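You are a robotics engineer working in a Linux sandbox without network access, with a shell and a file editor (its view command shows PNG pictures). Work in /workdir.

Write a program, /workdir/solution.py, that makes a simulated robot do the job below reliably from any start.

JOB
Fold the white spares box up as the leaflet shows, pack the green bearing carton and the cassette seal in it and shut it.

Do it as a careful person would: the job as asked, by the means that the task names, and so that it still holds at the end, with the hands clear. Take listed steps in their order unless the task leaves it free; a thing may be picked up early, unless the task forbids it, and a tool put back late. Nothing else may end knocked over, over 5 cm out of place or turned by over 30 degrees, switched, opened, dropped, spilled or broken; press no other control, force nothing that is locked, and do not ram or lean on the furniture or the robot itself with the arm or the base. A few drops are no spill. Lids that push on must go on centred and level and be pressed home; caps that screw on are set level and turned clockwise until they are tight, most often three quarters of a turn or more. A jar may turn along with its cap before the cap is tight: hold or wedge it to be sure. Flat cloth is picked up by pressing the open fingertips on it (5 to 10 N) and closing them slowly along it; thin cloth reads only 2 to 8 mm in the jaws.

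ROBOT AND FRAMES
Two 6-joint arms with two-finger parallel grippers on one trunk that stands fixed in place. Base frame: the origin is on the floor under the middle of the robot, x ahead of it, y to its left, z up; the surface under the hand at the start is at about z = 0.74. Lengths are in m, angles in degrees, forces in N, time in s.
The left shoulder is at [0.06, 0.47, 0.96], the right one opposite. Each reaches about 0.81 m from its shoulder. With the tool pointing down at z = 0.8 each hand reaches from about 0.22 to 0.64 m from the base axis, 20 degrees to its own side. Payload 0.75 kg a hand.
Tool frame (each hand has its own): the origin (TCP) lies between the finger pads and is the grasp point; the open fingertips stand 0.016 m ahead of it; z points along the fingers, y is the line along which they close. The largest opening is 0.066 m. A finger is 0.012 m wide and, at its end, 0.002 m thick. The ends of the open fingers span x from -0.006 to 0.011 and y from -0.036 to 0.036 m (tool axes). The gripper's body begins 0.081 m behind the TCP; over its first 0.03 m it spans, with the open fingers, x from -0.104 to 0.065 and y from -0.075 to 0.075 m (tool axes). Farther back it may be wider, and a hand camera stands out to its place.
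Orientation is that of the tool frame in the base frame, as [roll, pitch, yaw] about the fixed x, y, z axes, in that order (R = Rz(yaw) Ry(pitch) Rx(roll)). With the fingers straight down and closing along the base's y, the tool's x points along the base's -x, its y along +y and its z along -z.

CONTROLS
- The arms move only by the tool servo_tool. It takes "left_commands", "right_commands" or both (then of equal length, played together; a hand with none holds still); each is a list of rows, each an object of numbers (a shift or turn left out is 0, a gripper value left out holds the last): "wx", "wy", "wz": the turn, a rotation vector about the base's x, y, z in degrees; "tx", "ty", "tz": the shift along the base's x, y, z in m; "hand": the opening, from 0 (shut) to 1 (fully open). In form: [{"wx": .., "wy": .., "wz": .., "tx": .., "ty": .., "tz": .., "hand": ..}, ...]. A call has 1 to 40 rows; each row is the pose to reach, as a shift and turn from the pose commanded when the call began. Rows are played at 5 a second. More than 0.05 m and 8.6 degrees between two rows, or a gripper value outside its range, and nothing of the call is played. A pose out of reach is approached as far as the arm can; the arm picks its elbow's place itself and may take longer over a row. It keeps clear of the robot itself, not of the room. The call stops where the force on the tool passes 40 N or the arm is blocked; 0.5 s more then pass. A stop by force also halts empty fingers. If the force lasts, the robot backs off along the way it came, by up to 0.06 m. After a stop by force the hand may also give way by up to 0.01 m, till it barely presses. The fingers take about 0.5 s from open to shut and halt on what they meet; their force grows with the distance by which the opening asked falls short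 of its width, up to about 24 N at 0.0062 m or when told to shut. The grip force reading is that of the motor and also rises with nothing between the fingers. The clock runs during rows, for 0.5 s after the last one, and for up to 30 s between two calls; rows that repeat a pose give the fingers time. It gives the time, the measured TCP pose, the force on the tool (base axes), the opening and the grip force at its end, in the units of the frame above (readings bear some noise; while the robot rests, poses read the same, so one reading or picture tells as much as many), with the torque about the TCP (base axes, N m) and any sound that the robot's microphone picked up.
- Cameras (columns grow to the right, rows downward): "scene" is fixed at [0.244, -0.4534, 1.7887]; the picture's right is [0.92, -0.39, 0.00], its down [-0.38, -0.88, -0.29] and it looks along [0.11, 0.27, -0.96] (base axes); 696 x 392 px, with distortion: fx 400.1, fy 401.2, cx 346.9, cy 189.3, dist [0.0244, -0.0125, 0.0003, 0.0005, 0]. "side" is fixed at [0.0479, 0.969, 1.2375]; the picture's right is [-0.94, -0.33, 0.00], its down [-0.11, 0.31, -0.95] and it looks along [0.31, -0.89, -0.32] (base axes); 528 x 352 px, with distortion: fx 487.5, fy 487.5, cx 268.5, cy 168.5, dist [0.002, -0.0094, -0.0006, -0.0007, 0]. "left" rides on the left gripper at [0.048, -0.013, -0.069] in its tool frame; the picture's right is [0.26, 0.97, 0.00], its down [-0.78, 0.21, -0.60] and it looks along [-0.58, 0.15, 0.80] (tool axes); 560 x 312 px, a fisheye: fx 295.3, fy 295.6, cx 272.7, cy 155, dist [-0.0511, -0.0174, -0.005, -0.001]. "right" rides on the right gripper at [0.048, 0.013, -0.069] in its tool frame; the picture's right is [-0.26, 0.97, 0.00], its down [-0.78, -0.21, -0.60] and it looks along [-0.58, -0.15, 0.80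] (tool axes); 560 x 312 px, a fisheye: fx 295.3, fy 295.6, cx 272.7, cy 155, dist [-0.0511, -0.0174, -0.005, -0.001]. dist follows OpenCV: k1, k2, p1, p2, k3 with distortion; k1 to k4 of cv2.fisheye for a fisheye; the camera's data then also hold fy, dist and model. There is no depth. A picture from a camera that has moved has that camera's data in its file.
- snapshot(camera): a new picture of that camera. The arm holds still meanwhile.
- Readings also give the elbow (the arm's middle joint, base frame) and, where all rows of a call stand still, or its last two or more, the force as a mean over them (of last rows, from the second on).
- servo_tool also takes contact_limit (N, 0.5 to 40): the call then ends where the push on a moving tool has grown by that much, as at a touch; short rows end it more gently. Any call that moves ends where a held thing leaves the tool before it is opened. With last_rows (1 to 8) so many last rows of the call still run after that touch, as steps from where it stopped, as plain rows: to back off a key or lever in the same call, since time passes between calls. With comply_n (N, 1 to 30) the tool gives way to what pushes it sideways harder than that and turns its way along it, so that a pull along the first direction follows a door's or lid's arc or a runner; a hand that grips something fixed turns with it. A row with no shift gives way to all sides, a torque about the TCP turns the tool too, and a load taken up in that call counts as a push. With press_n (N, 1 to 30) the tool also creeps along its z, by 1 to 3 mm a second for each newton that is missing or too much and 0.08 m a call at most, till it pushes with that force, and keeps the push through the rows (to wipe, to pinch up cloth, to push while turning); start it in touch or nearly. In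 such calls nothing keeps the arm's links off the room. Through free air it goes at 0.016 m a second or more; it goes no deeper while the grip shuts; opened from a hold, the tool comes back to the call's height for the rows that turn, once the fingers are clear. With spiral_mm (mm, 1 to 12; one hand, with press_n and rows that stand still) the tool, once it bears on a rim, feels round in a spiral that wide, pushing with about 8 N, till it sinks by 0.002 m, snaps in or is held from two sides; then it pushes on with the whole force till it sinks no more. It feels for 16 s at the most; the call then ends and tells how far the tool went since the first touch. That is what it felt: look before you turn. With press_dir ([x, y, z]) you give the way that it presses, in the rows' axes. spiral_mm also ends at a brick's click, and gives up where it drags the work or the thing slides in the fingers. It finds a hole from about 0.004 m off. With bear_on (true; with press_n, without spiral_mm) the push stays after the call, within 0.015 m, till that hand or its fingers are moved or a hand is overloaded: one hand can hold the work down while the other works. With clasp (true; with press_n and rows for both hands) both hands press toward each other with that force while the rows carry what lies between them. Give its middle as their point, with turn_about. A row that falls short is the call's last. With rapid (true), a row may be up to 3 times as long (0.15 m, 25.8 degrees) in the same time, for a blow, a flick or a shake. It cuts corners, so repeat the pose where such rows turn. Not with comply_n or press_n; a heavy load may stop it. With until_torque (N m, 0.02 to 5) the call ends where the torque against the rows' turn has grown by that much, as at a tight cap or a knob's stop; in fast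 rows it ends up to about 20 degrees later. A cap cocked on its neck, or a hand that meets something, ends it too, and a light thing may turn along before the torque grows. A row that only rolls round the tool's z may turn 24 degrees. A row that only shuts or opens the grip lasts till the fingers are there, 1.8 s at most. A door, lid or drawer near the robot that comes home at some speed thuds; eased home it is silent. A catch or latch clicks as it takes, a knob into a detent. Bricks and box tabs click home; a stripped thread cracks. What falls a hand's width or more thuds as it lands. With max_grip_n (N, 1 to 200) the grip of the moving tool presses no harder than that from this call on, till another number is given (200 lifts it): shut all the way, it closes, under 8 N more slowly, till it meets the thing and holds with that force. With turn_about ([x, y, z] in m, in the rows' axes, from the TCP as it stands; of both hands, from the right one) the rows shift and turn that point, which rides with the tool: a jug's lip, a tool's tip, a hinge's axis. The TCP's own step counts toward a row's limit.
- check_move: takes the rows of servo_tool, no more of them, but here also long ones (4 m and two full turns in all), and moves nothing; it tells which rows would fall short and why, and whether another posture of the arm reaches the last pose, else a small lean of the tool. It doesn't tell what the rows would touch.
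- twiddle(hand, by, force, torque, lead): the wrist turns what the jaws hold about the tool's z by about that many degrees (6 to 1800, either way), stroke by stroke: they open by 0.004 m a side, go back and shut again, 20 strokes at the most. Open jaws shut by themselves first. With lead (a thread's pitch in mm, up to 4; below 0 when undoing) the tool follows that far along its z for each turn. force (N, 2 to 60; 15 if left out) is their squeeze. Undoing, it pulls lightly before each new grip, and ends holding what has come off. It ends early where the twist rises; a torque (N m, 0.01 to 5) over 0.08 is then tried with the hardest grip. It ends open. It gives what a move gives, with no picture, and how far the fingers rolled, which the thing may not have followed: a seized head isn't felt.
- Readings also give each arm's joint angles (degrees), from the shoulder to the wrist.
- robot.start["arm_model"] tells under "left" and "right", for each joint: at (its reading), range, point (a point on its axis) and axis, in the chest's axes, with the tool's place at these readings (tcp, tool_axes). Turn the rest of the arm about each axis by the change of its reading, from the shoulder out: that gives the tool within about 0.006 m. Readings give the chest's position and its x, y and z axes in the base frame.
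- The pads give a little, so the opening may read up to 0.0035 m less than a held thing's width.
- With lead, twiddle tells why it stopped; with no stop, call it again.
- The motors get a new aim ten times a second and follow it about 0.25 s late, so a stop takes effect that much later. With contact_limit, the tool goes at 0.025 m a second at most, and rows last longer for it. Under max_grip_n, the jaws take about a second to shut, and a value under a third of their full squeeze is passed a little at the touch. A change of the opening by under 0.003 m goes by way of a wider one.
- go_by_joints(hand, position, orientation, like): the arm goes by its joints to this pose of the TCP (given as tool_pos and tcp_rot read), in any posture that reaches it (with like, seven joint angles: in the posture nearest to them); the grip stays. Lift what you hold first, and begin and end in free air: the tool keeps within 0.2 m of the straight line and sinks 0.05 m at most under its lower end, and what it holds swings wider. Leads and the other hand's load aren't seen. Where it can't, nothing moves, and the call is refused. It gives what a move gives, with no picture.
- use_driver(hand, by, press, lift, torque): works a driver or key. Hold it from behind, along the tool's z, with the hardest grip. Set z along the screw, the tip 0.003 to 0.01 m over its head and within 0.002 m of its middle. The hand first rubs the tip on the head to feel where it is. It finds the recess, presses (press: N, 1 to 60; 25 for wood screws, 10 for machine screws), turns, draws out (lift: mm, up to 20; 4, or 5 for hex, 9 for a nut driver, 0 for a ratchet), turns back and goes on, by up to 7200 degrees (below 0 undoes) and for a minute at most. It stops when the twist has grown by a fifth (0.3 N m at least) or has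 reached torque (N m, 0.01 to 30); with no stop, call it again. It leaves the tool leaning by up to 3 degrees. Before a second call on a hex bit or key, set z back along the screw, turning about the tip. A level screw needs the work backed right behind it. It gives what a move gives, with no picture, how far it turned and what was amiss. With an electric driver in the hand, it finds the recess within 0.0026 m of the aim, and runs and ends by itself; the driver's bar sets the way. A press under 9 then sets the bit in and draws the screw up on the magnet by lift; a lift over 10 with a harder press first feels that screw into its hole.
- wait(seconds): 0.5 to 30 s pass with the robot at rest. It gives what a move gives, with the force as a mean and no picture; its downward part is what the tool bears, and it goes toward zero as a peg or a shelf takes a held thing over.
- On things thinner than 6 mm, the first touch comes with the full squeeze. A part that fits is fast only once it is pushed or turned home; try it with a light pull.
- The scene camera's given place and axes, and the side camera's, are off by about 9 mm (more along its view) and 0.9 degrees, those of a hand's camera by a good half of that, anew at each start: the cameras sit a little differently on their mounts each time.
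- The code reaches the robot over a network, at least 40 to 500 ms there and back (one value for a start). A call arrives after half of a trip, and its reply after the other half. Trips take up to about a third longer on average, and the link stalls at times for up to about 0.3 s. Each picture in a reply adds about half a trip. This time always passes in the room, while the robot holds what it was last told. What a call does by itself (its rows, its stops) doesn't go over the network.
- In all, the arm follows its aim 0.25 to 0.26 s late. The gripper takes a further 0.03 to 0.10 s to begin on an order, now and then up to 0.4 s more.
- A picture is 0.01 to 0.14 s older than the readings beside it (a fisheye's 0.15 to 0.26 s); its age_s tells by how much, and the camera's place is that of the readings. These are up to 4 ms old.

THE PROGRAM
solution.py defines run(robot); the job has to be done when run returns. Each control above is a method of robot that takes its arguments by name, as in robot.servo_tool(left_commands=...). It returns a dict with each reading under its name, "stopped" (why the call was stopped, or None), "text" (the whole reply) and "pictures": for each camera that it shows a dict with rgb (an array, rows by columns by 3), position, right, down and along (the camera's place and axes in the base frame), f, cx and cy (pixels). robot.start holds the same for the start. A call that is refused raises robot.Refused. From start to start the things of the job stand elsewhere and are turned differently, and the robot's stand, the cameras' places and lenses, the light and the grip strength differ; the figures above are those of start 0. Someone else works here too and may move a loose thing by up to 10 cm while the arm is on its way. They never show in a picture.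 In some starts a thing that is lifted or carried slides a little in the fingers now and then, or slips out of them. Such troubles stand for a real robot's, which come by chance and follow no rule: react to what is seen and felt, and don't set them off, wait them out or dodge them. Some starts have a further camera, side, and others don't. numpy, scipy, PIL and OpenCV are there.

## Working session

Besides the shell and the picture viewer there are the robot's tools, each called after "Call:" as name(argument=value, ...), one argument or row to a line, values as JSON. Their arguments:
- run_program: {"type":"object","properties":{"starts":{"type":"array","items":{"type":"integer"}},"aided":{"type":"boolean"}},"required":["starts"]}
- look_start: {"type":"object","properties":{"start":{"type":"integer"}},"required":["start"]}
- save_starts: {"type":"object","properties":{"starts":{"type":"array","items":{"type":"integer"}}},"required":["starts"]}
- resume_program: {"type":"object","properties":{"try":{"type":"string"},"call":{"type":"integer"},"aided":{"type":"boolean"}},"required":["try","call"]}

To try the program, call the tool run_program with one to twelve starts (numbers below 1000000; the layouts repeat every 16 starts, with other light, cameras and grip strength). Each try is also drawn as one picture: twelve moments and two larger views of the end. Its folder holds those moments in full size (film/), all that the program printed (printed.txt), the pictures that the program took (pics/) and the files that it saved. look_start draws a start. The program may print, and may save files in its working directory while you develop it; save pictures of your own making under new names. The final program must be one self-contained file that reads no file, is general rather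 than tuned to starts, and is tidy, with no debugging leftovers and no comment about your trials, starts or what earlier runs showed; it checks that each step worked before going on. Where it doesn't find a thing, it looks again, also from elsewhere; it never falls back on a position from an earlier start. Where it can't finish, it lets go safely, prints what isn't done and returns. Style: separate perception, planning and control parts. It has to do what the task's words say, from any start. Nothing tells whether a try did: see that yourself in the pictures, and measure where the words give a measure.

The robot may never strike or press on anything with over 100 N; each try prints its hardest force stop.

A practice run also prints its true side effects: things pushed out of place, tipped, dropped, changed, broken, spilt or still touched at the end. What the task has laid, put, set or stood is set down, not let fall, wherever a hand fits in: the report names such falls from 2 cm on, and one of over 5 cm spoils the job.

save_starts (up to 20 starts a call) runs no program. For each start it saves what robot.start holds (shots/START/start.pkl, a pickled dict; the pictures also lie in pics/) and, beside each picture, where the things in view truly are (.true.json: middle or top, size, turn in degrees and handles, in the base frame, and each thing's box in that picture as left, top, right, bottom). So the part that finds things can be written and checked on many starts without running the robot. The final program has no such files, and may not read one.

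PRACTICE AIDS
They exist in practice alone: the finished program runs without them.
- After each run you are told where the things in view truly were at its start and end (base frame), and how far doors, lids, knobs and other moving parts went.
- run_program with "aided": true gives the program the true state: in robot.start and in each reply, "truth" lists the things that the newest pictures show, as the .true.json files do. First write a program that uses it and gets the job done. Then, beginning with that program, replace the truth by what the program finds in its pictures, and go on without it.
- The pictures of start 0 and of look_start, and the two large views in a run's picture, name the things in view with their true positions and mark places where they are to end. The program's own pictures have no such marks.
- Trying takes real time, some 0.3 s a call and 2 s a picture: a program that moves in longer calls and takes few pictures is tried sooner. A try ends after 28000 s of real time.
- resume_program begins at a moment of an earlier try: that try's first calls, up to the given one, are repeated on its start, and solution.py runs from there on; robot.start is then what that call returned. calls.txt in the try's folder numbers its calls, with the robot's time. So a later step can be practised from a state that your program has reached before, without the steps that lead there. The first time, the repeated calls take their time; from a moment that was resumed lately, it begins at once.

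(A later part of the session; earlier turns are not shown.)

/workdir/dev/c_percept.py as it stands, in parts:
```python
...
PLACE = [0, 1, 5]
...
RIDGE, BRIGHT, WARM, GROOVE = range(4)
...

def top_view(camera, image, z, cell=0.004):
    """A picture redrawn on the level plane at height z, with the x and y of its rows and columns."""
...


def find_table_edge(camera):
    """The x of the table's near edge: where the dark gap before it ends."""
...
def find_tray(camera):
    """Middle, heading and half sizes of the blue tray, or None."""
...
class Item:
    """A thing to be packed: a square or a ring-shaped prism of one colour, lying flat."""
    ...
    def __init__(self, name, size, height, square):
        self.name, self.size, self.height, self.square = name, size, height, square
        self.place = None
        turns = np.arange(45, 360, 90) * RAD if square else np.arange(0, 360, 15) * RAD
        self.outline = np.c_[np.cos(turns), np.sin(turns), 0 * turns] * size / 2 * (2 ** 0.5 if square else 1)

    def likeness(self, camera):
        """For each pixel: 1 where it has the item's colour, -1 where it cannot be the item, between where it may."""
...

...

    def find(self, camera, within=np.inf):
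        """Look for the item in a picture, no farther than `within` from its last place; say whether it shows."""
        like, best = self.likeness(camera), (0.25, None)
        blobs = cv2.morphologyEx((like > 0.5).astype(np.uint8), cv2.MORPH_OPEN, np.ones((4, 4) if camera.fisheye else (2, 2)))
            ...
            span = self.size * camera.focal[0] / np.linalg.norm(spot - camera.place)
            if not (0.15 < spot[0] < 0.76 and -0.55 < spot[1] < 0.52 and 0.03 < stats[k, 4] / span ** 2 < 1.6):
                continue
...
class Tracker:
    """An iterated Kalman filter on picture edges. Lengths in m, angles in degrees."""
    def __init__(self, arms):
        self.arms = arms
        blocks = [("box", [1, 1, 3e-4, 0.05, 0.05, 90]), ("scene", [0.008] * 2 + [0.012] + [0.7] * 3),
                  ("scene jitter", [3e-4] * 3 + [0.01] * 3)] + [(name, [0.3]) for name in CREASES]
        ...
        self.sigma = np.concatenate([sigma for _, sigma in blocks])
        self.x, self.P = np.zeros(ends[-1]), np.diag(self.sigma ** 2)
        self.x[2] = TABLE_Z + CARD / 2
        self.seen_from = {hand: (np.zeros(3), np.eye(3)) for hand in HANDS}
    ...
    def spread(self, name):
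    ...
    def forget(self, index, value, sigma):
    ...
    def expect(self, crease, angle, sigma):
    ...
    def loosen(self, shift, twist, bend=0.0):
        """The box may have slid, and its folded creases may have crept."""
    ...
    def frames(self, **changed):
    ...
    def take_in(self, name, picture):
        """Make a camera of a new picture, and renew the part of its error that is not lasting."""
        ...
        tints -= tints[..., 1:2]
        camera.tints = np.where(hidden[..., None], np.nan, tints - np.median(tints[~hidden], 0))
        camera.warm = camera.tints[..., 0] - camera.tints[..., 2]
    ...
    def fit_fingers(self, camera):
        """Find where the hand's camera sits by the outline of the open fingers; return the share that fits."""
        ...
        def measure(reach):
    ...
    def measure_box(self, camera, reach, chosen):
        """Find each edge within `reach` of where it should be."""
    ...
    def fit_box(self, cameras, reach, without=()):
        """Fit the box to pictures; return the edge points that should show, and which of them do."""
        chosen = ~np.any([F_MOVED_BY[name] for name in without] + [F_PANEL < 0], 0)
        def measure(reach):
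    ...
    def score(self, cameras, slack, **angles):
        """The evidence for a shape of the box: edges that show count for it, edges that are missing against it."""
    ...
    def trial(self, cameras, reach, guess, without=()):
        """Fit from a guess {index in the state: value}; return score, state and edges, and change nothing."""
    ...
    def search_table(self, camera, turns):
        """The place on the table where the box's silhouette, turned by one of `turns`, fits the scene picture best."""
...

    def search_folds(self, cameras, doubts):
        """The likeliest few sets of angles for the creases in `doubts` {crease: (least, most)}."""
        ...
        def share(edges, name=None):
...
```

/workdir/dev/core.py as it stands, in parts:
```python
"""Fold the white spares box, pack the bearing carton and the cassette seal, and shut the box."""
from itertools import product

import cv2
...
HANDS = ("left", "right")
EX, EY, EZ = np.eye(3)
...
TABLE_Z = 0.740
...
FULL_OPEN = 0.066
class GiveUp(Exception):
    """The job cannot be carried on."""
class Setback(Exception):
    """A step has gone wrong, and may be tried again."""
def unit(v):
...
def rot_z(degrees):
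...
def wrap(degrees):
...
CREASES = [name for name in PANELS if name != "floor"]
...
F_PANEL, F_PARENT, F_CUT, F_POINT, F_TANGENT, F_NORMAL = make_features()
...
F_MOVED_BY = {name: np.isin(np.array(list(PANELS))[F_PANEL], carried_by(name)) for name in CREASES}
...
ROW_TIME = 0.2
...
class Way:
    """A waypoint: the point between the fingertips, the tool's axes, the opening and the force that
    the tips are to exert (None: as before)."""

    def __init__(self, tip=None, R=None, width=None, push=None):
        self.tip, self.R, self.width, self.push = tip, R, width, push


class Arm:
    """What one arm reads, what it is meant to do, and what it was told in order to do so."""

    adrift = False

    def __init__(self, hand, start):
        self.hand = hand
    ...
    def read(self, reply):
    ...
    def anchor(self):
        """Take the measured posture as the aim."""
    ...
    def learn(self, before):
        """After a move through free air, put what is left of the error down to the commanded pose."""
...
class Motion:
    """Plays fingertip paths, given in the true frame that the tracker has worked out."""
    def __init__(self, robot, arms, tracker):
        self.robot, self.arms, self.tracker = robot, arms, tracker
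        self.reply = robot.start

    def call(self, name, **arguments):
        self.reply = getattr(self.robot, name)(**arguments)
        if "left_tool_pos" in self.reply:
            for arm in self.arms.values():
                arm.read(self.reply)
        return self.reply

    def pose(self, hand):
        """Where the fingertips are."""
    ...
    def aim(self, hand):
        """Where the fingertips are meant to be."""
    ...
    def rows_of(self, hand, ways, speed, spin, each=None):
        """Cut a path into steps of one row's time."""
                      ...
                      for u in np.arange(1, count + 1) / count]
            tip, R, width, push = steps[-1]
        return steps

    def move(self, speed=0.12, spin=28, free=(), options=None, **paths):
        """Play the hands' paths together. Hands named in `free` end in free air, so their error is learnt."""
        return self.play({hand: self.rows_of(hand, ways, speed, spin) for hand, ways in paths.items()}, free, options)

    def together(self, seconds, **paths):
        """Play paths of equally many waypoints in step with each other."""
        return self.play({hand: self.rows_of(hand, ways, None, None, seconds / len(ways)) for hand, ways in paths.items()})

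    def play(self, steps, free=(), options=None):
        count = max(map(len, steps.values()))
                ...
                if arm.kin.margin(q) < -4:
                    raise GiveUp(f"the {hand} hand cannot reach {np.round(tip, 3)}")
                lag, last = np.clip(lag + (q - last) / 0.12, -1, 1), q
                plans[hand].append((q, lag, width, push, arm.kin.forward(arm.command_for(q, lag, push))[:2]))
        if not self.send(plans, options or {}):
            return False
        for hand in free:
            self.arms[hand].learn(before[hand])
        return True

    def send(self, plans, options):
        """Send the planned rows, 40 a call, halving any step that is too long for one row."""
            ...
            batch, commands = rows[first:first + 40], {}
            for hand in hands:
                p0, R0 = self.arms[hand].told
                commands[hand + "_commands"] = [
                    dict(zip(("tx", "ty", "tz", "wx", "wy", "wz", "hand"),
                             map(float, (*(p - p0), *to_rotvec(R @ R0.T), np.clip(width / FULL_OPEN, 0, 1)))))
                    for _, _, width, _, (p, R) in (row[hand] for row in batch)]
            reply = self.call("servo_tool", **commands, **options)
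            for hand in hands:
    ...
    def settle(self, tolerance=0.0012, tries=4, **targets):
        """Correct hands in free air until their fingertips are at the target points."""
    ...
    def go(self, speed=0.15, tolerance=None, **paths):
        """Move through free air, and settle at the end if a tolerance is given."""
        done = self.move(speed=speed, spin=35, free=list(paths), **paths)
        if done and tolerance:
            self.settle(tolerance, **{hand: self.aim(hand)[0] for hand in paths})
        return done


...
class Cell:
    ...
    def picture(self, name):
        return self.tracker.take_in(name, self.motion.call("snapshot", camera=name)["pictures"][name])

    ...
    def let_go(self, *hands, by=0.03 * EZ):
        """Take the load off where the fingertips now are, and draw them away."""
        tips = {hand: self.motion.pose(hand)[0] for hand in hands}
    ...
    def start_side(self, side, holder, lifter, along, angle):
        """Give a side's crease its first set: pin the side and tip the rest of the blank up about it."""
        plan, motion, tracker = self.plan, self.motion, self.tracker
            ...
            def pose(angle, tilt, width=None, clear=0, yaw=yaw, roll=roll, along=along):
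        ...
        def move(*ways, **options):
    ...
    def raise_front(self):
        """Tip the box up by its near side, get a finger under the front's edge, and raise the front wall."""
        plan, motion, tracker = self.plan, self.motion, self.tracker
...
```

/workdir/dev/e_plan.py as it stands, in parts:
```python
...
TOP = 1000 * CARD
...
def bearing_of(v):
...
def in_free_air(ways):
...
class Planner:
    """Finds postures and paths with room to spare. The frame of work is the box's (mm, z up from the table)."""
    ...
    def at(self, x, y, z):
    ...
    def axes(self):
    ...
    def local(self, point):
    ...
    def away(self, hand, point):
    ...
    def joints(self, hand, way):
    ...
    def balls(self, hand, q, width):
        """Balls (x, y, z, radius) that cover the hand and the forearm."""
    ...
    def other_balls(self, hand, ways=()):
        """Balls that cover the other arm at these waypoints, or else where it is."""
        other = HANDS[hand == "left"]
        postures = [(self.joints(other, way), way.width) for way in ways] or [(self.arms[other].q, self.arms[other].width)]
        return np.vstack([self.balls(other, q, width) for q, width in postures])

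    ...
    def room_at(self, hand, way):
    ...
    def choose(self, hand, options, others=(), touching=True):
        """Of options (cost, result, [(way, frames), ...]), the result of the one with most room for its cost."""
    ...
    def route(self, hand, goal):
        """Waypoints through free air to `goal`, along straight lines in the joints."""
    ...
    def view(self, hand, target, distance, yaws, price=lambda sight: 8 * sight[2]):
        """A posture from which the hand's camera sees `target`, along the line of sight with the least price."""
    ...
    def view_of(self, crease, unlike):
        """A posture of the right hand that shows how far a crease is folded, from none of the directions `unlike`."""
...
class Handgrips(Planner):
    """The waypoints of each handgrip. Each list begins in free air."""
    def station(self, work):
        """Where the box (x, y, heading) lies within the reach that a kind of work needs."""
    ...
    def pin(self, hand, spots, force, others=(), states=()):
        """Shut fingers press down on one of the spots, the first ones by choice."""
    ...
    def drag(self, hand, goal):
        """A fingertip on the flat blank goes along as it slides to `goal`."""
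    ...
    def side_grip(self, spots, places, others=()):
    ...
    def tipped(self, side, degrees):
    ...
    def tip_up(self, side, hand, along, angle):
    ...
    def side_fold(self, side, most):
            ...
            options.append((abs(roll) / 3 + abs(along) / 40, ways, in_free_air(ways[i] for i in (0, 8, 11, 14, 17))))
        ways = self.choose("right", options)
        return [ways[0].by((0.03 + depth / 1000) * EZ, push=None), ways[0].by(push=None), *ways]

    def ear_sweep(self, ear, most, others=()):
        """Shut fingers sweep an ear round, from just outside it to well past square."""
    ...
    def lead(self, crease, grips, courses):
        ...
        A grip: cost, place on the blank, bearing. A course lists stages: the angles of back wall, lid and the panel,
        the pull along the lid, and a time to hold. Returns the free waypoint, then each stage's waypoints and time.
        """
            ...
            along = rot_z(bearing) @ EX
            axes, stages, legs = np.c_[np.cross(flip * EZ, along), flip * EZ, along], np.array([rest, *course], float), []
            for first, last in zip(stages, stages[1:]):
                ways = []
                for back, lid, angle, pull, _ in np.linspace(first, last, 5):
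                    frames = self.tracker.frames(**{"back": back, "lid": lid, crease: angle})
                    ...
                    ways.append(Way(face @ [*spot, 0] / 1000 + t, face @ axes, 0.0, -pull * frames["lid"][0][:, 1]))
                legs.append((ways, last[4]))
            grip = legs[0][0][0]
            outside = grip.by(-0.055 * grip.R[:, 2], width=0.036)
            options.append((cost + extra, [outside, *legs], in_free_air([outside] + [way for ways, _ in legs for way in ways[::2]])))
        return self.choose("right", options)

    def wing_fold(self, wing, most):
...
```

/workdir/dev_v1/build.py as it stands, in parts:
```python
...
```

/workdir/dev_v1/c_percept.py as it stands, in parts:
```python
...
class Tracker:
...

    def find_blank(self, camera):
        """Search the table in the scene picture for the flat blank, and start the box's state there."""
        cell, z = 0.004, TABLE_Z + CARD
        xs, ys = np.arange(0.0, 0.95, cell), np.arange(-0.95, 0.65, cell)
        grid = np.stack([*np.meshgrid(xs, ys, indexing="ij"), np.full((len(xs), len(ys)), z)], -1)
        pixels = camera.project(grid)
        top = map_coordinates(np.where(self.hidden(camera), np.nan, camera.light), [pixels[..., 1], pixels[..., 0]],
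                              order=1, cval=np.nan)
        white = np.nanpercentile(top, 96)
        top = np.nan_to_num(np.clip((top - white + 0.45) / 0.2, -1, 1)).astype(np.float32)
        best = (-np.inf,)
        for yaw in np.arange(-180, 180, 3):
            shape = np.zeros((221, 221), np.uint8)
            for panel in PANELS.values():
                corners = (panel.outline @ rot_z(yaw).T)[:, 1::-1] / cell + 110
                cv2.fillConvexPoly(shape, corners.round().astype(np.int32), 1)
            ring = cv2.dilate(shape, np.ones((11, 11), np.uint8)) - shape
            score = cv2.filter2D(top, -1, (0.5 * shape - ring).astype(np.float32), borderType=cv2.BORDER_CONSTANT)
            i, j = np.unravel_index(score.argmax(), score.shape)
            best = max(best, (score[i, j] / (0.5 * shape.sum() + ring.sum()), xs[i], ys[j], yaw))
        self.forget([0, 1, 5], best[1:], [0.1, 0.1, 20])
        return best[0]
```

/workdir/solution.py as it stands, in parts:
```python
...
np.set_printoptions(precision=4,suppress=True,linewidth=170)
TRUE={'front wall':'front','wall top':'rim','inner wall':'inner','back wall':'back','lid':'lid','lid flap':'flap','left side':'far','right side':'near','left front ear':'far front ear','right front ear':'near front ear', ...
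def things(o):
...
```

```bash
cd /workdir; cat > dev/f_task.py <<'E'
# ======================================================================================
# Looking and reaching, as all steps share them
# ======================================================================================

class Cell:
    """The robot at its table."""

    def __init__(self, robot):
        self.arms = {hand: Arm(hand, robot.start) for hand in HANDS}
        self.tracker = Tracker(self.arms)
        self.motion = Motion(robot, self.arms, self.tracker)
        self.plan = Handgrips(self.arms, self.tracker)
        self.carton = Item("bearing carton", 0.056, 0.020, square=True)
        self.seal = Item("cassette seal", 0.053, 0.016, square=False)
        self.tray = None

    def picture(self, name):
        return self.tracker.take_in(name, self.motion.call("snapshot", camera=name)["pictures"][name])

    def travel(self, hand, way, tolerance=None):
        self.motion.go(tolerance=tolerance, **{hand: self.plan.route(hand, way)})

    def let_go(self, *hands, by=0.03 * EZ):
        """Take the load off where the fingertips now are, and draw them away."""
        tips = {hand: self.motion.pose(hand)[0] for hand in hands}
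        self.motion.move(speed=0.06, free=hands, **{hand: [Way(tip + 0.1 * by, push=np.zeros(3)), Way(tip + by)]
                                                    for hand, tip in tips.items()})

    def draw_back(self):
        """After a setback: open the jaws, and draw the fingers out of whatever they are in."""
        for hand, arm in self.arms.items():
            tip, R = self.motion.pose(hand)
            if self.plan.room_at(hand, Way(tip, R, arm.width)) < 8:
                with suppress(Setback):
                    self.motion.move(**{hand: [Way(tip, R, min(arm.width + 0.016, FULL_OPEN), np.zeros(3), pause=0.6)]})
                    self.let_go(hand, by=0.01 * EZ - 0.05 * R[:, 2])

    def park(self):
        """Take both hands out of the scene camera's way, the one with more room first."""
        def room(hand):
            return self.plan.room_at(hand, Way(*self.motion.pose(hand), self.arms[hand].width))

        for _ in range(3):
            try:
                for hand in sorted(HANDS, key=room, reverse=True):
                    if np.linalg.norm(self.motion.pose(hand)[0] - self.plan.park(hand).tip) > 0.03:
                        self.travel(hand, self.plan.park(hand))
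                return
            except Setback:
                self.draw_back()
        raise GiveUp("the hands cannot get clear")

    def furnish(self, but=None):
        """Tell the planner where the tray and the items are, but for the item to be taken."""
        things = [item.block() for item in (self.carton, self.seal) if item.place is not None and item is not but]
        self.plan.furnish(self.tray, things + [self.tray] * (self.tray is not None and but is None))

    def calibrate(self):
        """Find the blank, and by it the errors of the arms and cameras; say whether all views agree."""
        tracker, plan, shares = self.tracker, self.plan, []
        self.motion.go(**{hand: [plan.park(hand)] for hand in HANDS})
        tracker.reset()
        camera = self.picture("scene")
        if tracker.find_blank(camera) < 0.6:
            return False
        self.tray = find_tray(camera)
        self.furnish()
        for hand, views in (("right", [((0, -120), 20, 0.30), ((0, 0), 85, 0.24), ((60, -140), -25, 0.20)]),
                            ("left", [((0, 60), -55, 0.30), ((-30, 80), -110, 0.22), ((50, 120), -10, 0.20)])):
            for number, (spot, yaw, distance) in enumerate(views):
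                self.travel(hand, plan.view(hand, plan.at(*spot, 0), distance, range(yaw - 40, yaw + 41, 20),
                                            lambda sight: 8 * sight[2] + abs(wrap(bearing_of(sight) - yaw)) / 60))
                camera = self.picture(hand)
                tracker.fit_fingers(camera)
                shares.append(share(tracker.fit_box([camera], 0.04 if number == 0 else 0.023)))
            self.park()
        place, camera = tracker.x[PLACE], self.picture("scene")
        tracker.estimate([camera], {})
        self.tray = find_tray(camera)
        self.note_items(camera)
        return min(shares) > 0.45 and np.linalg.norm((tracker.x[PLACE] - place)[:2]) < 0.004

    def note_items(self, camera):
        for item in (self.carton, self.seal):
            item.find(camera, self.plan.work_limits)
        self.furnish()

    def survey(self, doubts):
        """With the hands clear, find the box and the creases in `doubts` {crease: (least, intended, most)}."""
        tracker, sights = self.tracker, []
        self.park()
        tracker.loosen(0.008, 3, 2)
        scene, crease = self.picture("scene"), next(iter(doubts), None)
        edges = tracker.estimate([scene], doubts)
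        self.note_items(scene)
        while len(sights) < 2 and (share(edges, crease) < 0.55 or crease and tracker.spread(crease)[0] > 1.2):
            with suppress(Setback):
                self.travel("right", self.plan.view_of(crease or "floor", sights))
            camera = self.picture("right")
            sights.append(camera.axes[:, 2])
            edges = tracker.estimate([scene, camera], doubts)
        self.park()
        if share(edges) < 0.35:
            raise GiveUp("the box is not to be seen")

    def peek(self, hand, doubts=None, item=None):
        """Check through the scene's and a hand's camera that nothing has moved, and find where that hand is."""
        tracker, place = self.tracker, self.tracker.x[PLACE]
        tracker.loosen(0.002, 0.6, 0.5)
        cameras = [self.picture("scene"), self.picture(hand)]
        edges = tracker.estimate(cameras, doubts or {})
        if share(edges) < 0.35 or (np.abs(tracker.x[PLACE] - place) > (0.016, 0.016, 5)).any():
            raise Setback("the box is not where it was")
        if item and not item.find(cameras[1], self.plan.work_limits, 0.025):
            raise Setback(f"the {item.name} is not where it was")

    def approach(self, hand, planner, **checks):
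        """Go to where a plan begins, looking again on the way; return the rest of the plan as it is then."""
        first = planner()[0]
        higher = first.by(max(TABLE_Z + 0.075 - first.tip[2], 0) * EZ * ("item" not in checks))
        self.travel(hand, max(higher, first, key=lambda way: min(self.plan.room_at(hand, way), 8)))
        self.peek(hand, **checks)
        first, *ways = planner()
        self.travel(hand, first, 0.002)
        return ways

    def hold(self, hand, spots, force, others=(), states=()):
        """Press the box down on one of the spots."""
        self.motion.move(speed=0.05, **{hand: self.approach(hand, lambda: self.plan.pin(hand, spots, force, others, states))})

    def catch_edge(self, hand, outside, ways, force):
        """Slide a fingertip along the table against a flat edge; return the waypoints shifted to where it is felt."""
        motion, inward = self.motion, unit(ways[0].tip - outside.tip)
        motion.move(speed=0.04, **{hand: [Way(outside.tip - 0.001 * EZ, push=-3 * EZ)]})
        drop = min(motion.pose(hand)[0][2] - outside.tip[2], 0.004) * EZ
        motion.move(speed=0.03, **{hand: [Way(ways[0].tip + drop, push=-1.5 * EZ), Way(push=force * inward - 1.5 * EZ)]})
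        shift = motion.pose(hand)[0] - ways[0].tip
        return [way.by(shift) for way in ways]

    def take_side(self, planner):
        """Grip a side wall with the right hand; return the waypoints that carry it."""
        astride, *ways = self.approach("right", planner)
        self.motion.move(speed=0.08, right=[astride, ways[0].by(width=0.012, push=-2 * EZ), Way(width=0.0, pause=0.5)])
        return ways

    def leave_side(self):
        self.motion.move(right=[Way(width=0.03, push=np.zeros(3), pause=0.3)])
        self.let_go("right", by=0.055 * EZ)

    def find_item(self, item):
        """Look for an item with the scene camera, then with the left hand's from place to place."""
        plan = self.plan
        if item.find(self.picture("scene"), plan.work_limits):
            return
        spots = [] if item.place is None else [item.place[:2]]
        spots += [] if self.tray is None else [self.tray[0][:2]]
        for spot in spots + [plan.at(0, 30, 0)[:2], (0.38, 0.12), (0.55, 0.12), (0.45, 0.28)]:
            with suppress(Setback):
                self.travel("left", plan.view("left", np.array([*spot, TABLE_Z]), 0.3, range(-90, 31, 20)))
                if item.find(self.picture("left"), plan.work_limits):
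                    return
        raise GiveUp(f"the {item.name} is not to be found")


# ======================================================================================
# The job
# ======================================================================================

Step = namedtuple("Step", "name station action doubts measure wanted least")


class Job(Cell):
    """The leaflet's steps. Each is checked in pictures, and done again where it falls short."""

    def steps(self):
        angle, sprung = self.tracker.angle, {"back": (15, 38, 60), "lid": (10, 29, 50)}

        def fold(name, station, action, crease, span, wanted, least, others={}):
            return Step(name, station, lambda again: action(crease, again), {crease: span, **others}, lambda: angle(crease), wanted, least)

        def pack(item, spots):
            return Step(f"pack the {item.name}", "packing", lambda again: self.pack(item, spots), {}, lambda: self.inside(item), 0, -4)

        sides, ears = ("far", "near"), ("far back ear", "near back ear", "far front ear", "near front ear")
        return [
            fold("crease the near side", "sides", self.start_side, "near", (0, 19, 40), 12, 10),
            fold("crease the far side", "sides", self.start_side, "far", (0, 20, 40), 12, 10, {"near": (5, 19, 40)}),
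            *[fold(f"raise the {side} side", "sides", self.fold_side, side, (5, 87, 100), 83, 76) for side in sides],
            *[fold(f"fold in the {ear}", "ears", self.fold_ear, ear, (-10, 85, 110), 80, 68) for ear in ears[:2]],
            *[fold(f"fold in the {ear}", "ears", self.fold_ear, ear, (-10, 77, 110), 71, 62) for ear in ears[2:]],
            fold("raise the front wall", "ears", self.raise_front, "front", (0, 50, 70), 40, 30, {"rim": (0, 2, 20), "inner": (0, 2, 25)}),
            Step("roll the inner wall over until its tabs click", "lid", self.roll_over,
                 {"front": (35, 89.5, 95), "rim": (0, 80, 92), "inner": (0, 99, 125)},
                 lambda: min(angle("front"), angle("rim") + angle("inner") - 80) * (self.motion.clicks > 0), 84, 80),
            fold("crease the lid", "lid", self.start_lid, "lid", (0, 14, 35), 9, 7, {"back": (0, 0, 12), "flap": (0, 1, 12)}),
            fold("raise the back wall", "lid", self.raise_back, "back", (0, 38, 60), 30, 20, {"lid": (0, 29, 50), "flap": (0, 2, 20)}),
            *[fold(f"fold in the {side} wing", "lid", self.fold_wing, side + " wing", (0, 89, 110), 85, 80, sprung) for side in sides],
            fold("fold in the flap", "lid", self.fold_flap, "flap", (0, 52, 80), 42, 30, sprung),
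            pack(self.carton, [(15, -15), (20, -8), (25, 0), (30, 15), (36, 35)]),
            pack(self.seal, [(-18, 48), (-30, 45), (-36, 35), (-36, 10), (36, 45)]),
            Step("shut the lid", "packing", self.shut, {"lid": (25, 92, 98), "back": (35, 88, 95), "flap": (0, 86, 100)},
                 lambda: angle("back") + angle("lid"), 175, 170)]

    def attempt(self, action, doubts):
        try:
            action()
        except Setback as setback:
            print(f"setback: {setback}")
            self.draw_back()
        self.survey(doubts)

    def carry_out(self, step):
        for again in range(5):
            if step.measure() >= (step.wanted if again < 2 else step.least):
                return
            goal = self.plan.station(step.station)
            for _ in range(3):
                if (np.abs(self.tracker.x[PLACE] - goal) > (0.014, 0.014, 5)).any():
                    self.attempt(lambda: self.move_box(goal), {})
            self.attempt(lambda: step.action(again), step.doubts)
        if step.measure() < step.least:
            raise GiveUp(f"five tries were not enough to {step.name}")

    def run(self):
        to_do = self.steps()
        try:
            for _ in range(3):
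                with suppress(Setback):
                    if self.calibrate():
                        break
            else:
                raise GiveUp("the flat blank is not to be seen clearly")
            while to_do:
                self.carry_out(to_do[0])
                to_do.pop(0)
            print("The box is folded, packed and shut.")
        except (GiveUp, Setback, self.motion.robot.Refused) as reason:
            print(f"Stopped: {reason}. Not done: {'; '.join(step.name for step in to_do)}.")
            with suppress(GiveUp, self.motion.robot.Refused):
                self.draw_back()
                self.park()

    def move_box(self, goal):
        """Slide the box to `goal`: by a side wall once one stands, before that under a fingertip of each hand."""
        plan, motion, tracker = self.plan, self.motion, self.tracker
        spots = [(s, y) for y in (-20, 20) for s, side in ((-1, "near"), (1, "far")) if tracker.angle(side) > 70]
        if spots:
            ways = self.take_side(lambda: plan.side_grip(spots, np.linspace([*tracker.x[PLACE], 0], [*goal, 0], 6)))
            motion.move(speed=0.06, spin=15, right=ways)
            tracker.forget(PLACE, goal, [0.006, 0.006, 3])
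            self.leave_side()
        else:
            paths = {hand: self.approach(hand, lambda: plan.drag(hand, goal)) for hand in HANDS}
            motion.move(speed=0.05, **{hand: [ways[0], Way(push=-11 * EZ)] for hand, ways in paths.items()})
            longest = max(np.linalg.norm(ways[-1].tip - ways[0].tip) for ways in paths.values())
            motion.together(1 + longest / 0.05, **{hand: ways[1:] for hand, ways in paths.items()})
            tracker.forget(PLACE, goal, [0.006, 0.006, 3])
            self.let_go(*HANDS)

    def start_side(self, side, again):
        """Give a side's crease its first set: pin the side and tip the rest of the blank up about it."""
        plan, motion = self.plan, self.motion
        holder, lifter, x, along, angle = ("left", "right", -111, 65, 42) if side == "near" else ("right", "left", 111, 70, 50)
        angle += 3 * min(again, 2)
        self.hold(holder, [(x, along + 20, TOP), (x, along, TOP)], 19, states=[plan.tipped(side, 0), plan.tipped(side, angle)])
        outside, *ways = self.approach(lifter, lambda: plan.tip_up(side, lifter, along, angle))
        if ways[0].push is None:
            motion.go(speed=0.05, tolerance=0.0015, **{lifter: [outside]})
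        else:
            ways = self.catch_edge(lifter, outside, ways, 8)
        motion.move(speed=0.05, **{lifter: [*ways, Way(pause=6), *ways[6:1:-1]]})
        self.let_go(holder)
        motion.move(speed=0.05, **{lifter: [way.by(push=np.zeros(3)) for way in ways[1::-1]] + [outside]})
        self.let_go(lifter)

    def fold_side(self, side, again):
        ways = self.approach("right", lambda: self.plan.side_fold(side, 147 + 4 * min(again, 2)))
        self.motion.move(speed=0.04, spin=20, right=[*ways[:-4], Way(pause=8), *ways[-4:]])
        self.tracker.expect(side, 87, 5)
        self.leave_side()

    def fold_ear(self, ear, again):
        plan, most = self.plan, (151 if "back" in ear else 136) + 4 * min(again, 2)
        spots = [(70, 192, TOP), (40, 192, TOP)] if ear == "near front ear" else [(-70, 190, TOP), (-60, 135, TOP)]
        self.hold("left", spots, 18, plan.ear_sweep(ear, most)[::4])
        ways = self.approach("right", lambda: plan.ear_sweep(ear, most))
        self.motion.move(speed=0.07, right=[*ways, Way(pause=4), *ways[:5:-1]])
        self.tracker.expect(ear, 80, 8)
        self.let_go(*HANDS, by=0.05 * EZ)

    def raise_front(self, crease, again):
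        """Lift the box a little by its near side, get a finger under the front's edge, and raise the front wall."""
        plan, motion, place = self.plan, self.motion, self.tracker.x[PLACE]
        spots, others = [(-1, y) for y in (30, 10, -10, -30)], plan.front_raise()[1::2]
        down, up = self.take_side(lambda: plan.side_grip(spots, [(*place, 0), (*place, 0.03 + 0.005 * again)], others))
        outside, *ways = self.approach("left", plan.front_raise)
        motion.move(speed=0.05, right=[up.by(push=EZ)], left=[outside])
        motion.move(speed=0.05, left=ways[:1])
        motion.move(speed=0.04, left=ways[1:2], right=[down.by(push=-8 * EZ)])
        motion.move(speed=0.06, left=[*ways[2:], Way(pause=6), *ways[:2:-1]])
        self.tracker.expect(crease, 50, 8)
        self.let_go("left", by=plan.axes() @ [0, 0.02, 0.04])
        self.leave_side()

    def roll_over(self, again):
        """Roll the inner wall over and clamp the double wall; then press on its top and ease the jaws, so that the
        tabs slide along the floor into their slots."""
        plan, motion = self.plan, self.motion
        self.hold("right", [(0, y, TOP) for y in (-20, -40, -60)], 18, plan.roll()[4::2])
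        ways = self.approach("left", plan.roll)
        motion.clicks = 0
        motion.move(speed=0.04, left=[*ways, Way(width=0.0, pause=0.8)])
        if self.arms["left"].width < 0.014 and not motion.clicks:
            for crease, angle in (("front", 90), ("rim", 58), ("inner", 121)):
                self.tracker.expect(crease, angle, 2)
            self.let_go("right", by=0.06 * EZ)
            self.tracker.loosen(0.004, 1)
            self.hold("right", [(x, 96.5, 56.5) for x in (55, 70, 85, -70, -85)], 8)
            for force in (14, 18, 21, 23):
                if np.linalg.norm(self.arms["right"].force) < 31:
                    motion.move(right=[Way(push=-force * EZ)])
            for width in (4, 6, 8, 9, 10, 11, 12, 0, 9, 11, 13):
                if not motion.clicks:
                    motion.move(left=[Way(width=width / 1000, pause=0.5)])
        motion.move(left=[Way(push=np.zeros(3)), Way(width=0.05, pause=0.3)])
        self.let_go(*HANDS, by=0.05 * EZ)

    def with_floor_held(self, planner):
        """Pin the floor with the left hand, and bring the right to where its plan begins."""
        spots, states = [(-10, 30, TOP), (-30, 40, TOP), (-40, 55, TOP)], [self.tracker.frames(), self.tracker.frames(back=91, lid=30)]
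        self.hold("left", spots, 16, planner()[::-3], states)
        return self.approach("right", planner)

    def start_lid(self, crease, again):
        outside, *ways = self.with_floor_held(self.plan.lid_start)
        ways = self.catch_edge("right", outside, ways, 5)
        self.motion.move(speed=0.06, right=[*ways, Way(pause=2), *ways[:1:-1]])
        self.tracker.expect(crease, 14, 5)
        self.let_go("right", by=-0.03 * self.plan.axes()[:, 1])
        self.let_go("left", by=0.06 * EZ)

    def lead_lid(self, planner, **rests):
        """Take hold of the lid, lead it, and let it go where it comes to rest."""
        self.motion.move(speed=0.08, right=[*self.with_floor_held(planner), Way(width=0.036, push=np.zeros(3), pause=0.3)])
        for crease, angle in {"back": 38, "lid": 29, **rests}.items():
            self.tracker.expect(crease, angle, 5)
        self.let_go("right", by=-0.055 * self.motion.pose("right")[1][:, 2])
        self.let_go("left", by=0.06 * EZ)

    def raise_back(self, crease, again):
        self.lead_lid(self.plan.back_raise)

    def fold_wing(self, wing, again):
        self.lead_lid(lambda: self.plan.wing_fold(wing, 158 + 2 * min(again, 2)), **{wing: 89})

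    def fold_flap(self, flap, again):
        self.lead_lid(self.plan.flap_fold, flap=52)

    def inside(self, item):
        """How far (mm) an item lies inside the part of the floor that wings and flap leave free."""
        if item.place is None or not item.handled:
            return -np.inf
        corners = self.plan.local(item.outline @ rot_z(item.place[2]).T + [*item.place[:2], 0])
        return (np.array([87, 81]) - np.abs(corners[:, :2])).min()

    def pack(self, item, spots):
        plan, motion, arm = self.plan, self.motion, self.arms["left"]

        def held():
            return -0.009 < arm.width - item.size < 0.005

        self.find_item(item)
        self.furnish(but=item)
        take, *carry, put = self.approach("left", lambda: plan.packing(item, spots), item=item)
        item.handled = True
        motion.move(speed=0.06, left=[take, Way(width=0.0, pause=0.6)])
        try:
            for part in (carry[:1], carry[1:]):
                if not held():
                    raise Setback(f"the {item.name} is not in the jaws")
                motion.move(speed=0.08, left=part)
            self.peek("left")
        except Setback:
            if held():
                motion.move(speed=0.08, left=[Way(motion.pose("left")[0] + 0.01 * EZ), carry[0].by(0.04 * EZ)])
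                self.set_down(take)
            raise
        self.set_down(put)
        item.place = put.tip * [1, 1, 0] + bearing_of(put.R[:, 1]) * EZ
        if not item.find(self.picture("left"), plan.work_limits, 0.03):
            item.place = None

    def set_down(self, way):
        self.motion.move(speed=0.05, left=[way.by(width=0.0), Way(push=-3 * EZ), Way(width=FULL_OPEN, pause=0.5)])
        self.let_go("left", by=0.07 * EZ)

    def shut(self, again):
        """The right hand swings the lid over and holds the back wall up; the left tucks the flap in and presses home."""
        plan, motion, tracker = self.plan, self.motion, self.tracker
        motion.move(speed=0.04, left=self.approach("left", lambda: plan.front_stop(plan.lid_swing([plan.park("left")])[-3:])))
        ways = self.approach("right", plan.lid_swing)
        motion.move(speed=0.05, right=ways)
        motion.settle(0.002, 2, right=ways[-1].tip)
        self.let_go("left", by=plan.axes() @ [0, 0.04, 0.01])
        tracker.expect("back", 89, 1)
        tracker.expect("lid", max(60, tracker.angle("lid")), 4)
        for way in self.approach("left", plan.tuck, doubts={"lid": (48, 60, 72)}):
            motion.move(speed=0.04, left=[way], right=[Way(push=-way.push * [1, 1, 0])])
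        motion.move(left=[Way(push=-(5 + 4 * again) * EZ, pause=8)])
        for crease, angle in (("lid", 91), ("flap", 86)):
            tracker.expect(crease, angle, 3)
        self.let_go("right", by=plan.axes() @ [0, -0.03, 0.04])
        motion.call("wait", seconds=5)
        self.let_go("left", by=0.05 * EZ)


def run(robot):
    Job(robot).run()
E
python - <<'E'
import re
def sub(path,*pairs):
    s=open(path).read()
    for a,b in pairs:
        assert a in s,(path,a)
        s=s.replace(a,b)
    open(path,'w').write(s)
sub('dev/a_geom.py',("from itertools import product\n","from collections import namedtuple\nfrom contextlib import suppress\nfrom itertools import product\n"))
sub('dev/d_control.py',
('''the force that
    the tips are to exert (None: as before)."""

    def __init__(self, tip=None, R=None, width=None, push=None):
        self.tip, self.R, self.width, self.push = tip, R, width, push
''','''the force that
    the tips are to exert (None: as before), and the time to stay there."""

    def __init__(self, tip=None, R=None, width=None, push=None, pause=0.0):
        self.tip, self.R, self.width, self.push, self.pause = tip, R, width, push, pause

    def by(self, shift=0.0, **changed):
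        return Way(**{**vars(self), "tip": self.tip + shift, **changed})
'''),
("    adrift = False\n\n",""),
("        self.reply = robot.start\n","        self.reply, self.clicks = robot.start, 0\n"),
('''        if "left_tool_pos" in self.reply:''','''        self.clicks += self.reply["text"].count("click")
        if "left_tool_pos" in self.reply:'''),
("            tip, R, width, push = steps[-1]\n","            steps += steps[-1:] * round(way.pause / ROW_TIME)\n            tip, R, width, push = steps[-1]\n"),
("free=(), options=None, **paths","free=(), **paths"),
("        return self.play({hand: self.rows_of(hand, ways, speed, spin) for hand, ways in paths.items()}, free, options)","        self.play({hand: self.rows_of(hand, ways, speed, spin) for hand, ways in paths.items()}, free)"),
("        return self.play({hand: self.rows_of(hand, ways, None","        self.play({hand: self.rows_of(hand, ways, None"),
("def play(self, steps, free=(), options=None):","def play(self, steps, free=()):"),
('raise GiveUp(f"the {hand} hand cannot reach {np.round(tip, 3)}")','raise Setback(f"the {hand} hand cannot reach {np.round(tip, 3)}")'),
('''        if not self.send(plans, options or {}):
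            return False
        for hand in free:
            self.arms[hand].learn(before[hand])
        return True
''','''        self.send(plans)
        for hand in free:
            self.arms[hand].learn(before[hand])
'''),
("def send(self, plans, options):","def send(self, plans):"),
("**commands, **options)","**commands)"),
('''                for hand in hands:
                    self.arms[hand].anchor()
                return False
        return True
''','''                for arm in self.arms.values():
                    arm.anchor()
                raise Setback(reply["stopped"] or "a pose is out of reach")
'''),
('''        done = self.move(speed=speed, spin=35, free=list(paths), **paths)
        if done and tolerance:
            self.settle(tolerance, **{hand: self.aim(hand)[0] for hand in paths})
        return done
''','''        self.move(speed=speed, spin=35, free=list(paths), **paths)
        if tolerance:
            self.settle(tolerance, **{hand: self.aim(hand)[0] for hand in paths})
'''))
sub('dev/e_plan.py',
('''        ways = self.choose("right", options)
        below = ways[0].by(-0.008 * EZ, width=FULL_OPEN)
        return [below.by(-0.045 * unit(inward + ways[0].R[:, 2] * (sum(rest) > 35))), below, *ways]
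''','''        ways = self.choose("right", options)
        below = ways[0].by(-0.008 * EZ, width=FULL_OPEN)
        return [below.by(-0.045 * (ways[0].R[:, 2] if sum(rest) > 35 else inward)), below, *ways, Way(pause=5), *ways[:-6:-1]]
'''),
('''the pull along the lid, and a time to hold. Returns the free waypoint, then each stage's waypoints and time.''','''the pull along the lid, and a time to hold.'''),
('''            axes, stages, legs = np.c_[np.cross(flip * EZ, along), flip * EZ, along], np.array([rest, *course], float), []
            for first, last in zip(stages, stages[1:]):
                ways = []
                for back, lid, angle, pull, _ in np.linspace(first, last, 5):''','''            axes, stages, ways = np.c_[np.cross(flip * EZ, along), flip * EZ, along], np.array([rest, *course], float), []
            for first, last in zip(stages, stages[1:]):
                for back, lid, angle, pull, _ in np.linspace(first, last, 5)[len(ways) > 0:]:'''),
('''                legs.append((ways, last[4]))
            grip = legs[0][0][0]
            outside = grip.by(-0.055 * grip.R[:, 2], width=0.036)
            options.append((cost + extra, [outside, *legs], in_free_air([outside] + [way for ways, _ in legs for way in ways[::2]])))
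        return self.choose("right", options)
''','''                ways[-1].pause = last[4]
            outside = ways[0].by(-0.055 * ways[0].R[:, 2], width=0.036)
            options.append((cost + extra, [outside, *ways], in_free_air([outside, *ways[::2]])))
        outside, grip, *ways = self.choose("right", options)
        return [outside, grip.by(width=0.036), grip.by(pause=0.5), *ways]
'''),
("postures = [(self.joints(other, way), way.width) for way in ways] or [(self.arms[other].q, self.arms[other].width)]\n        return np.vstack([self.balls(other, q, width) for q, width in postures])",
 "postures = [(self.joints(other, way), way.width) for way in ways if way.tip is not None]\n        return np.vstack([self.balls(other, q, width) for q, width in postures or [(self.arms[other].q, self.arms[other].width)]])"))
s=open('dev/c_percept.py').read()
a=s.index('    def search_folds(')
s=s[:a]+'''    def find_blank(self, camera):
        """Find the table's edge and the flat blank in the scene picture; return the share of its edges that show."""
        self.table_edge = find_table_edge(camera)
        self.x[PLACE] = 0.43, -0.15, 0
        self.forget(PLACE, self.search_table(camera, np.arange(-180, 180, 3)), [0.1, 0.1, 20])
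        return share(self.fit_box([camera], 0.02))

    def search_folds(self, cameras, doubts):
        """The likeliest few sets of angles for the creases in `doubts`."""
        random, names = np.random.default_rng(0), list(doubts)
        low, intended, high = np.array(list(doubts.values()), float).T
        kept = [[self.angle(name) for name in names], intended]
        for slack, count, part in ((0.009, 18, 0.0), (0.006, 10, 0.15), (0.004, 8, 0.06)):
            shape = (count * len(names), len(names))
            samples = np.array(kept)[random.integers(len(kept), size=shape[0])]
            fresh = samples + random.normal(0, part * (high - low), shape) if part else np.where(
                random.random(shape) < 0.3 * (len(names) > 1), samples, random.uniform(low, high, shape))
            samples = np.r_[kept, np.clip(fresh, low, high)]
            scores = [self.score(cameras, slack, **dict(zip(names, sample))) for sample in samples]
            kept = samples[np.argsort(scores)[::-1][:4]]
        return [{self.at[name][0]: angle for name, angle in zip(names, sample)} for sample in kept[:3]]

    def estimate(self, cameras, doubts):
        """Find the box, and the creases in `doubts` {crease: (least, intended, most)}, in pictures, the scene's
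        first; return the edges as `fit_box` does."""
        def best_of(results):
            return max(results, key=lambda result: result[0])

        for name, (least, _, most) in doubts.items():
            self.expect(name, self.angle(name), (most - least) / 10)
        placed = self.trial(cameras[:1], 0.017, {}, doubts)
        if share(placed[3]) < 0.65:
            guess = dict(zip(PLACE, self.search_table(cameras[0], np.arange(-48, 49, 3))))
            placed = best_of([placed, self.trial(cameras[:1], 0.013, guess, doubts)])
        self.x[PLACE] = placed[1][PLACE]
        best = self.trial(cameras, 0.013 if doubts else 0.008, {})
        if doubts and min(share(best[3], name) for name in doubts) < 0.75:
            best = best_of([best] + [self.trial(cameras, 0.008, guess) for guess in self.search_folds(cameras, doubts)])
        self.x, self.P = best[1:3]
        for camera in cameras:
            self.place(camera)
        return best[3]


'''
open('dev/c_percept.py','w').write(s)
sub('dev/c_percept.py',
('''def top_view(''','''def share(edges, crease=None):
    """Of the edge points that should show, all or those that turn with a crease, the share that do."""
    index, agree = edges
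    agree = agree if crease is None else agree[F_MOVED_BY[crease][index]]
    return agree.sum() / (len(agree) + 2)


def top_view('''),
("        self.place = None\n","        self.place, self.handled = None, False\n"),
('''    def likeness(self''','''    def block(self):
        return np.array([*self.place[:2], self.FOOT]), self.place[2], np.array([self.size / 2, self.size / 2, self.height])

    def likeness(self'''),
('''    def find(self, camera, within=np.inf):
        """Look for the item in a picture, no farther than `within` from its last place; say whether it shows."""''',
'''    def find(self, camera, limits, within=np.inf):
        """Look for the item in a picture, short of the `limits` in x and y and no farther than `within` from its
        last place; say whether it shows."""'''),
("0.15 < spot[0] < 0.76 and -0.55 < spot[1] < 0.52 and","0.2 < spot[0] < limits[0] and -0.45 < spot[1] < limits[1] and"),
("(0.25, None)","(0.2, None)"),
('''        self.arms = arms
        blocks''','''        self.arms, self.casts = arms, {}
        blocks'''),
('''        self.x, self.P = np.zeros(ends[-1]), np.diag(self.sigma ** 2)
''','''        self.reset()

    def reset(self):
        self.x, self.P = np.zeros(len(self.sigma)), np.diag(self.sigma ** 2)
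'''),
("tints - np.median(tints[~hidden], 0))","tints - self.casts.setdefault(name, np.median(tints[~hidden], 0)))"))
E
cat > dev/dbg.py <<'E'


# ---- development aids
import pickle, time, glob, os, traceback
np.set_printoptions(precision=4,suppress=True,linewidth=170)
TRUE={'front wall':'front','wall top':'rim','inner wall':'inner','back wall':'back','lid':'lid','lid flap':'flap','left side':'far','right side':'near','left front ear':'far front ear','right front ear':'near front ear','left back ear':'far back ear','right back ear':'near back ear','left lid wing':'far wing','right lid wing':'near wing'}
def things(o):
    t=o.get('truth',[]); return t['things'] if isinstance(t,dict) else t
def true_angles(o): return {TRUE[t['name'][17:]]:t['now'] for t in things(o) if t['name'][17:] in TRUE}
def true_box(o):
    for t in things(o):
        if t['name']=='white spares box': return np.array([*t['centre'],wrap(t['yaw']-180),t['tilt']])
def short(n): return ''.join(w[0] for w in n.split()) if ' ' in n else n
def overlay(tr,cams,scale=2):
    out=[];k=0; ag=tr.agree
    for cam in cams:
        im=cv2.resize(cam.rgb[...,::-1].copy(),None,fx=scale,fy=scale,interpolation=cv2.INTER_CUBIC)
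        idx,px,mark=cam.marks
        for u,a,m in zip(px,ag[k:k+len(idx)],mark): cv2.circle(im,tuple(((u+.5)*scale-.5).round().astype(int)),1,[(0,255,0),(255,255,0),(255,0,0),(0,255,255)][m] if a else (0,0,255),-1)
        k+=len(idx); out.append(im)
    return out
class Logged:
    def __init__(s,robot,n=0): s.r=robot; s.start=robot.start; s.Refused=robot.Refused; s.n=n; s.pics={}
    def __getattr__(s,name):
        def f(**k):
            o=getattr(s.r,name)(**k); s.n+=1
            if name=='snapshot': s.pics[k['camera']]=o
            if o.get('stopped') or any(w in o['text'] for w in('sound','reach','heard','click')): print('   !',s.n,(o.get('stopped') or '')[:80],[l[:90] for l in o['text'].split('\n') if not l.startswith(('left_','right_','chest','time','stop')) and 'joints allow' not in l])
            return o
        return f
CUR=[]; SHOWN={}; VERB=[1]; KEEP=[1]
def N(): return CUR[0].motion.robot.n
_est=Tracker.estimate
def _est2(s,cams,doubts):
    if not CUR: return _est(s,cams,doubts)
    o=CUR[0].motion.robot.pics.get('scene',{}); A=true_angles(o); b=true_box(o)
    if KEEP[0]:
        light=[{k:v for k,v in vars(c).items() if k not in('tints','warm','plain','light','marks')}|{'hid':np.packbits(np.isnan(c.light))} for c in cams]
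        pickle.dump((s,light,doubts,A,b),open(f'es_{N():03d}.pkl','wb'))
    t=time.time(); e=_est(s,cams,doubts)
    sh=[]
    for c in cams:
        er,H,w=s.measure_box(c,0.003,F_PANEL>=0); m=c.marks[2]!=GROOVE; sh.append(f'{c.name[0]}{((np.abs(er)<2)&(w>0))[m].mean() if m.any() else 0:.2f}/{m.sum()}')
    out=f'{N():4d}  est {" ".join(sh)} box {(s.x[PLACE]*[1e3,1e3,1]).round(1)}'
    if b is not None: out+=f' err {((s.x[PLACE]-b[[0,1,3]])*[1e3,1e3,1]).round(1)}'
    for k in CREASES:
        if k in doubts or abs(s.angle(k)-A.get(k,s.angle(k)))>5: out+=f' {short(k)}={s.angle(k):.0f}~{s.spread(k)[0]:.1f}'+(f'({share(e,k):.2f})' if k in doubts else '')+(f'T{A[k]:.0f}' if k in A else '')
    print(out+f' {time.time()-t:.1f}s'); return e
Tracker.estimate=_est2
_fb=Tracker.fit_box
def save(c,tag):
    rb=c.motion.robot; rep=c.motion.reply; c.motion.robot=c.motion.reply=None
    pickle.dump((c,rb.n),open(f'ck_{tag}.pkl','wb')); c.motion.robot,c.motion.reply=rb,rep
class _U(pickle.Unpickler):
    def find_class(s,m,n): return globals()[n] if n in globals() and not m.startswith(('numpy','scipy','builtins')) else super().find_class(m,n)
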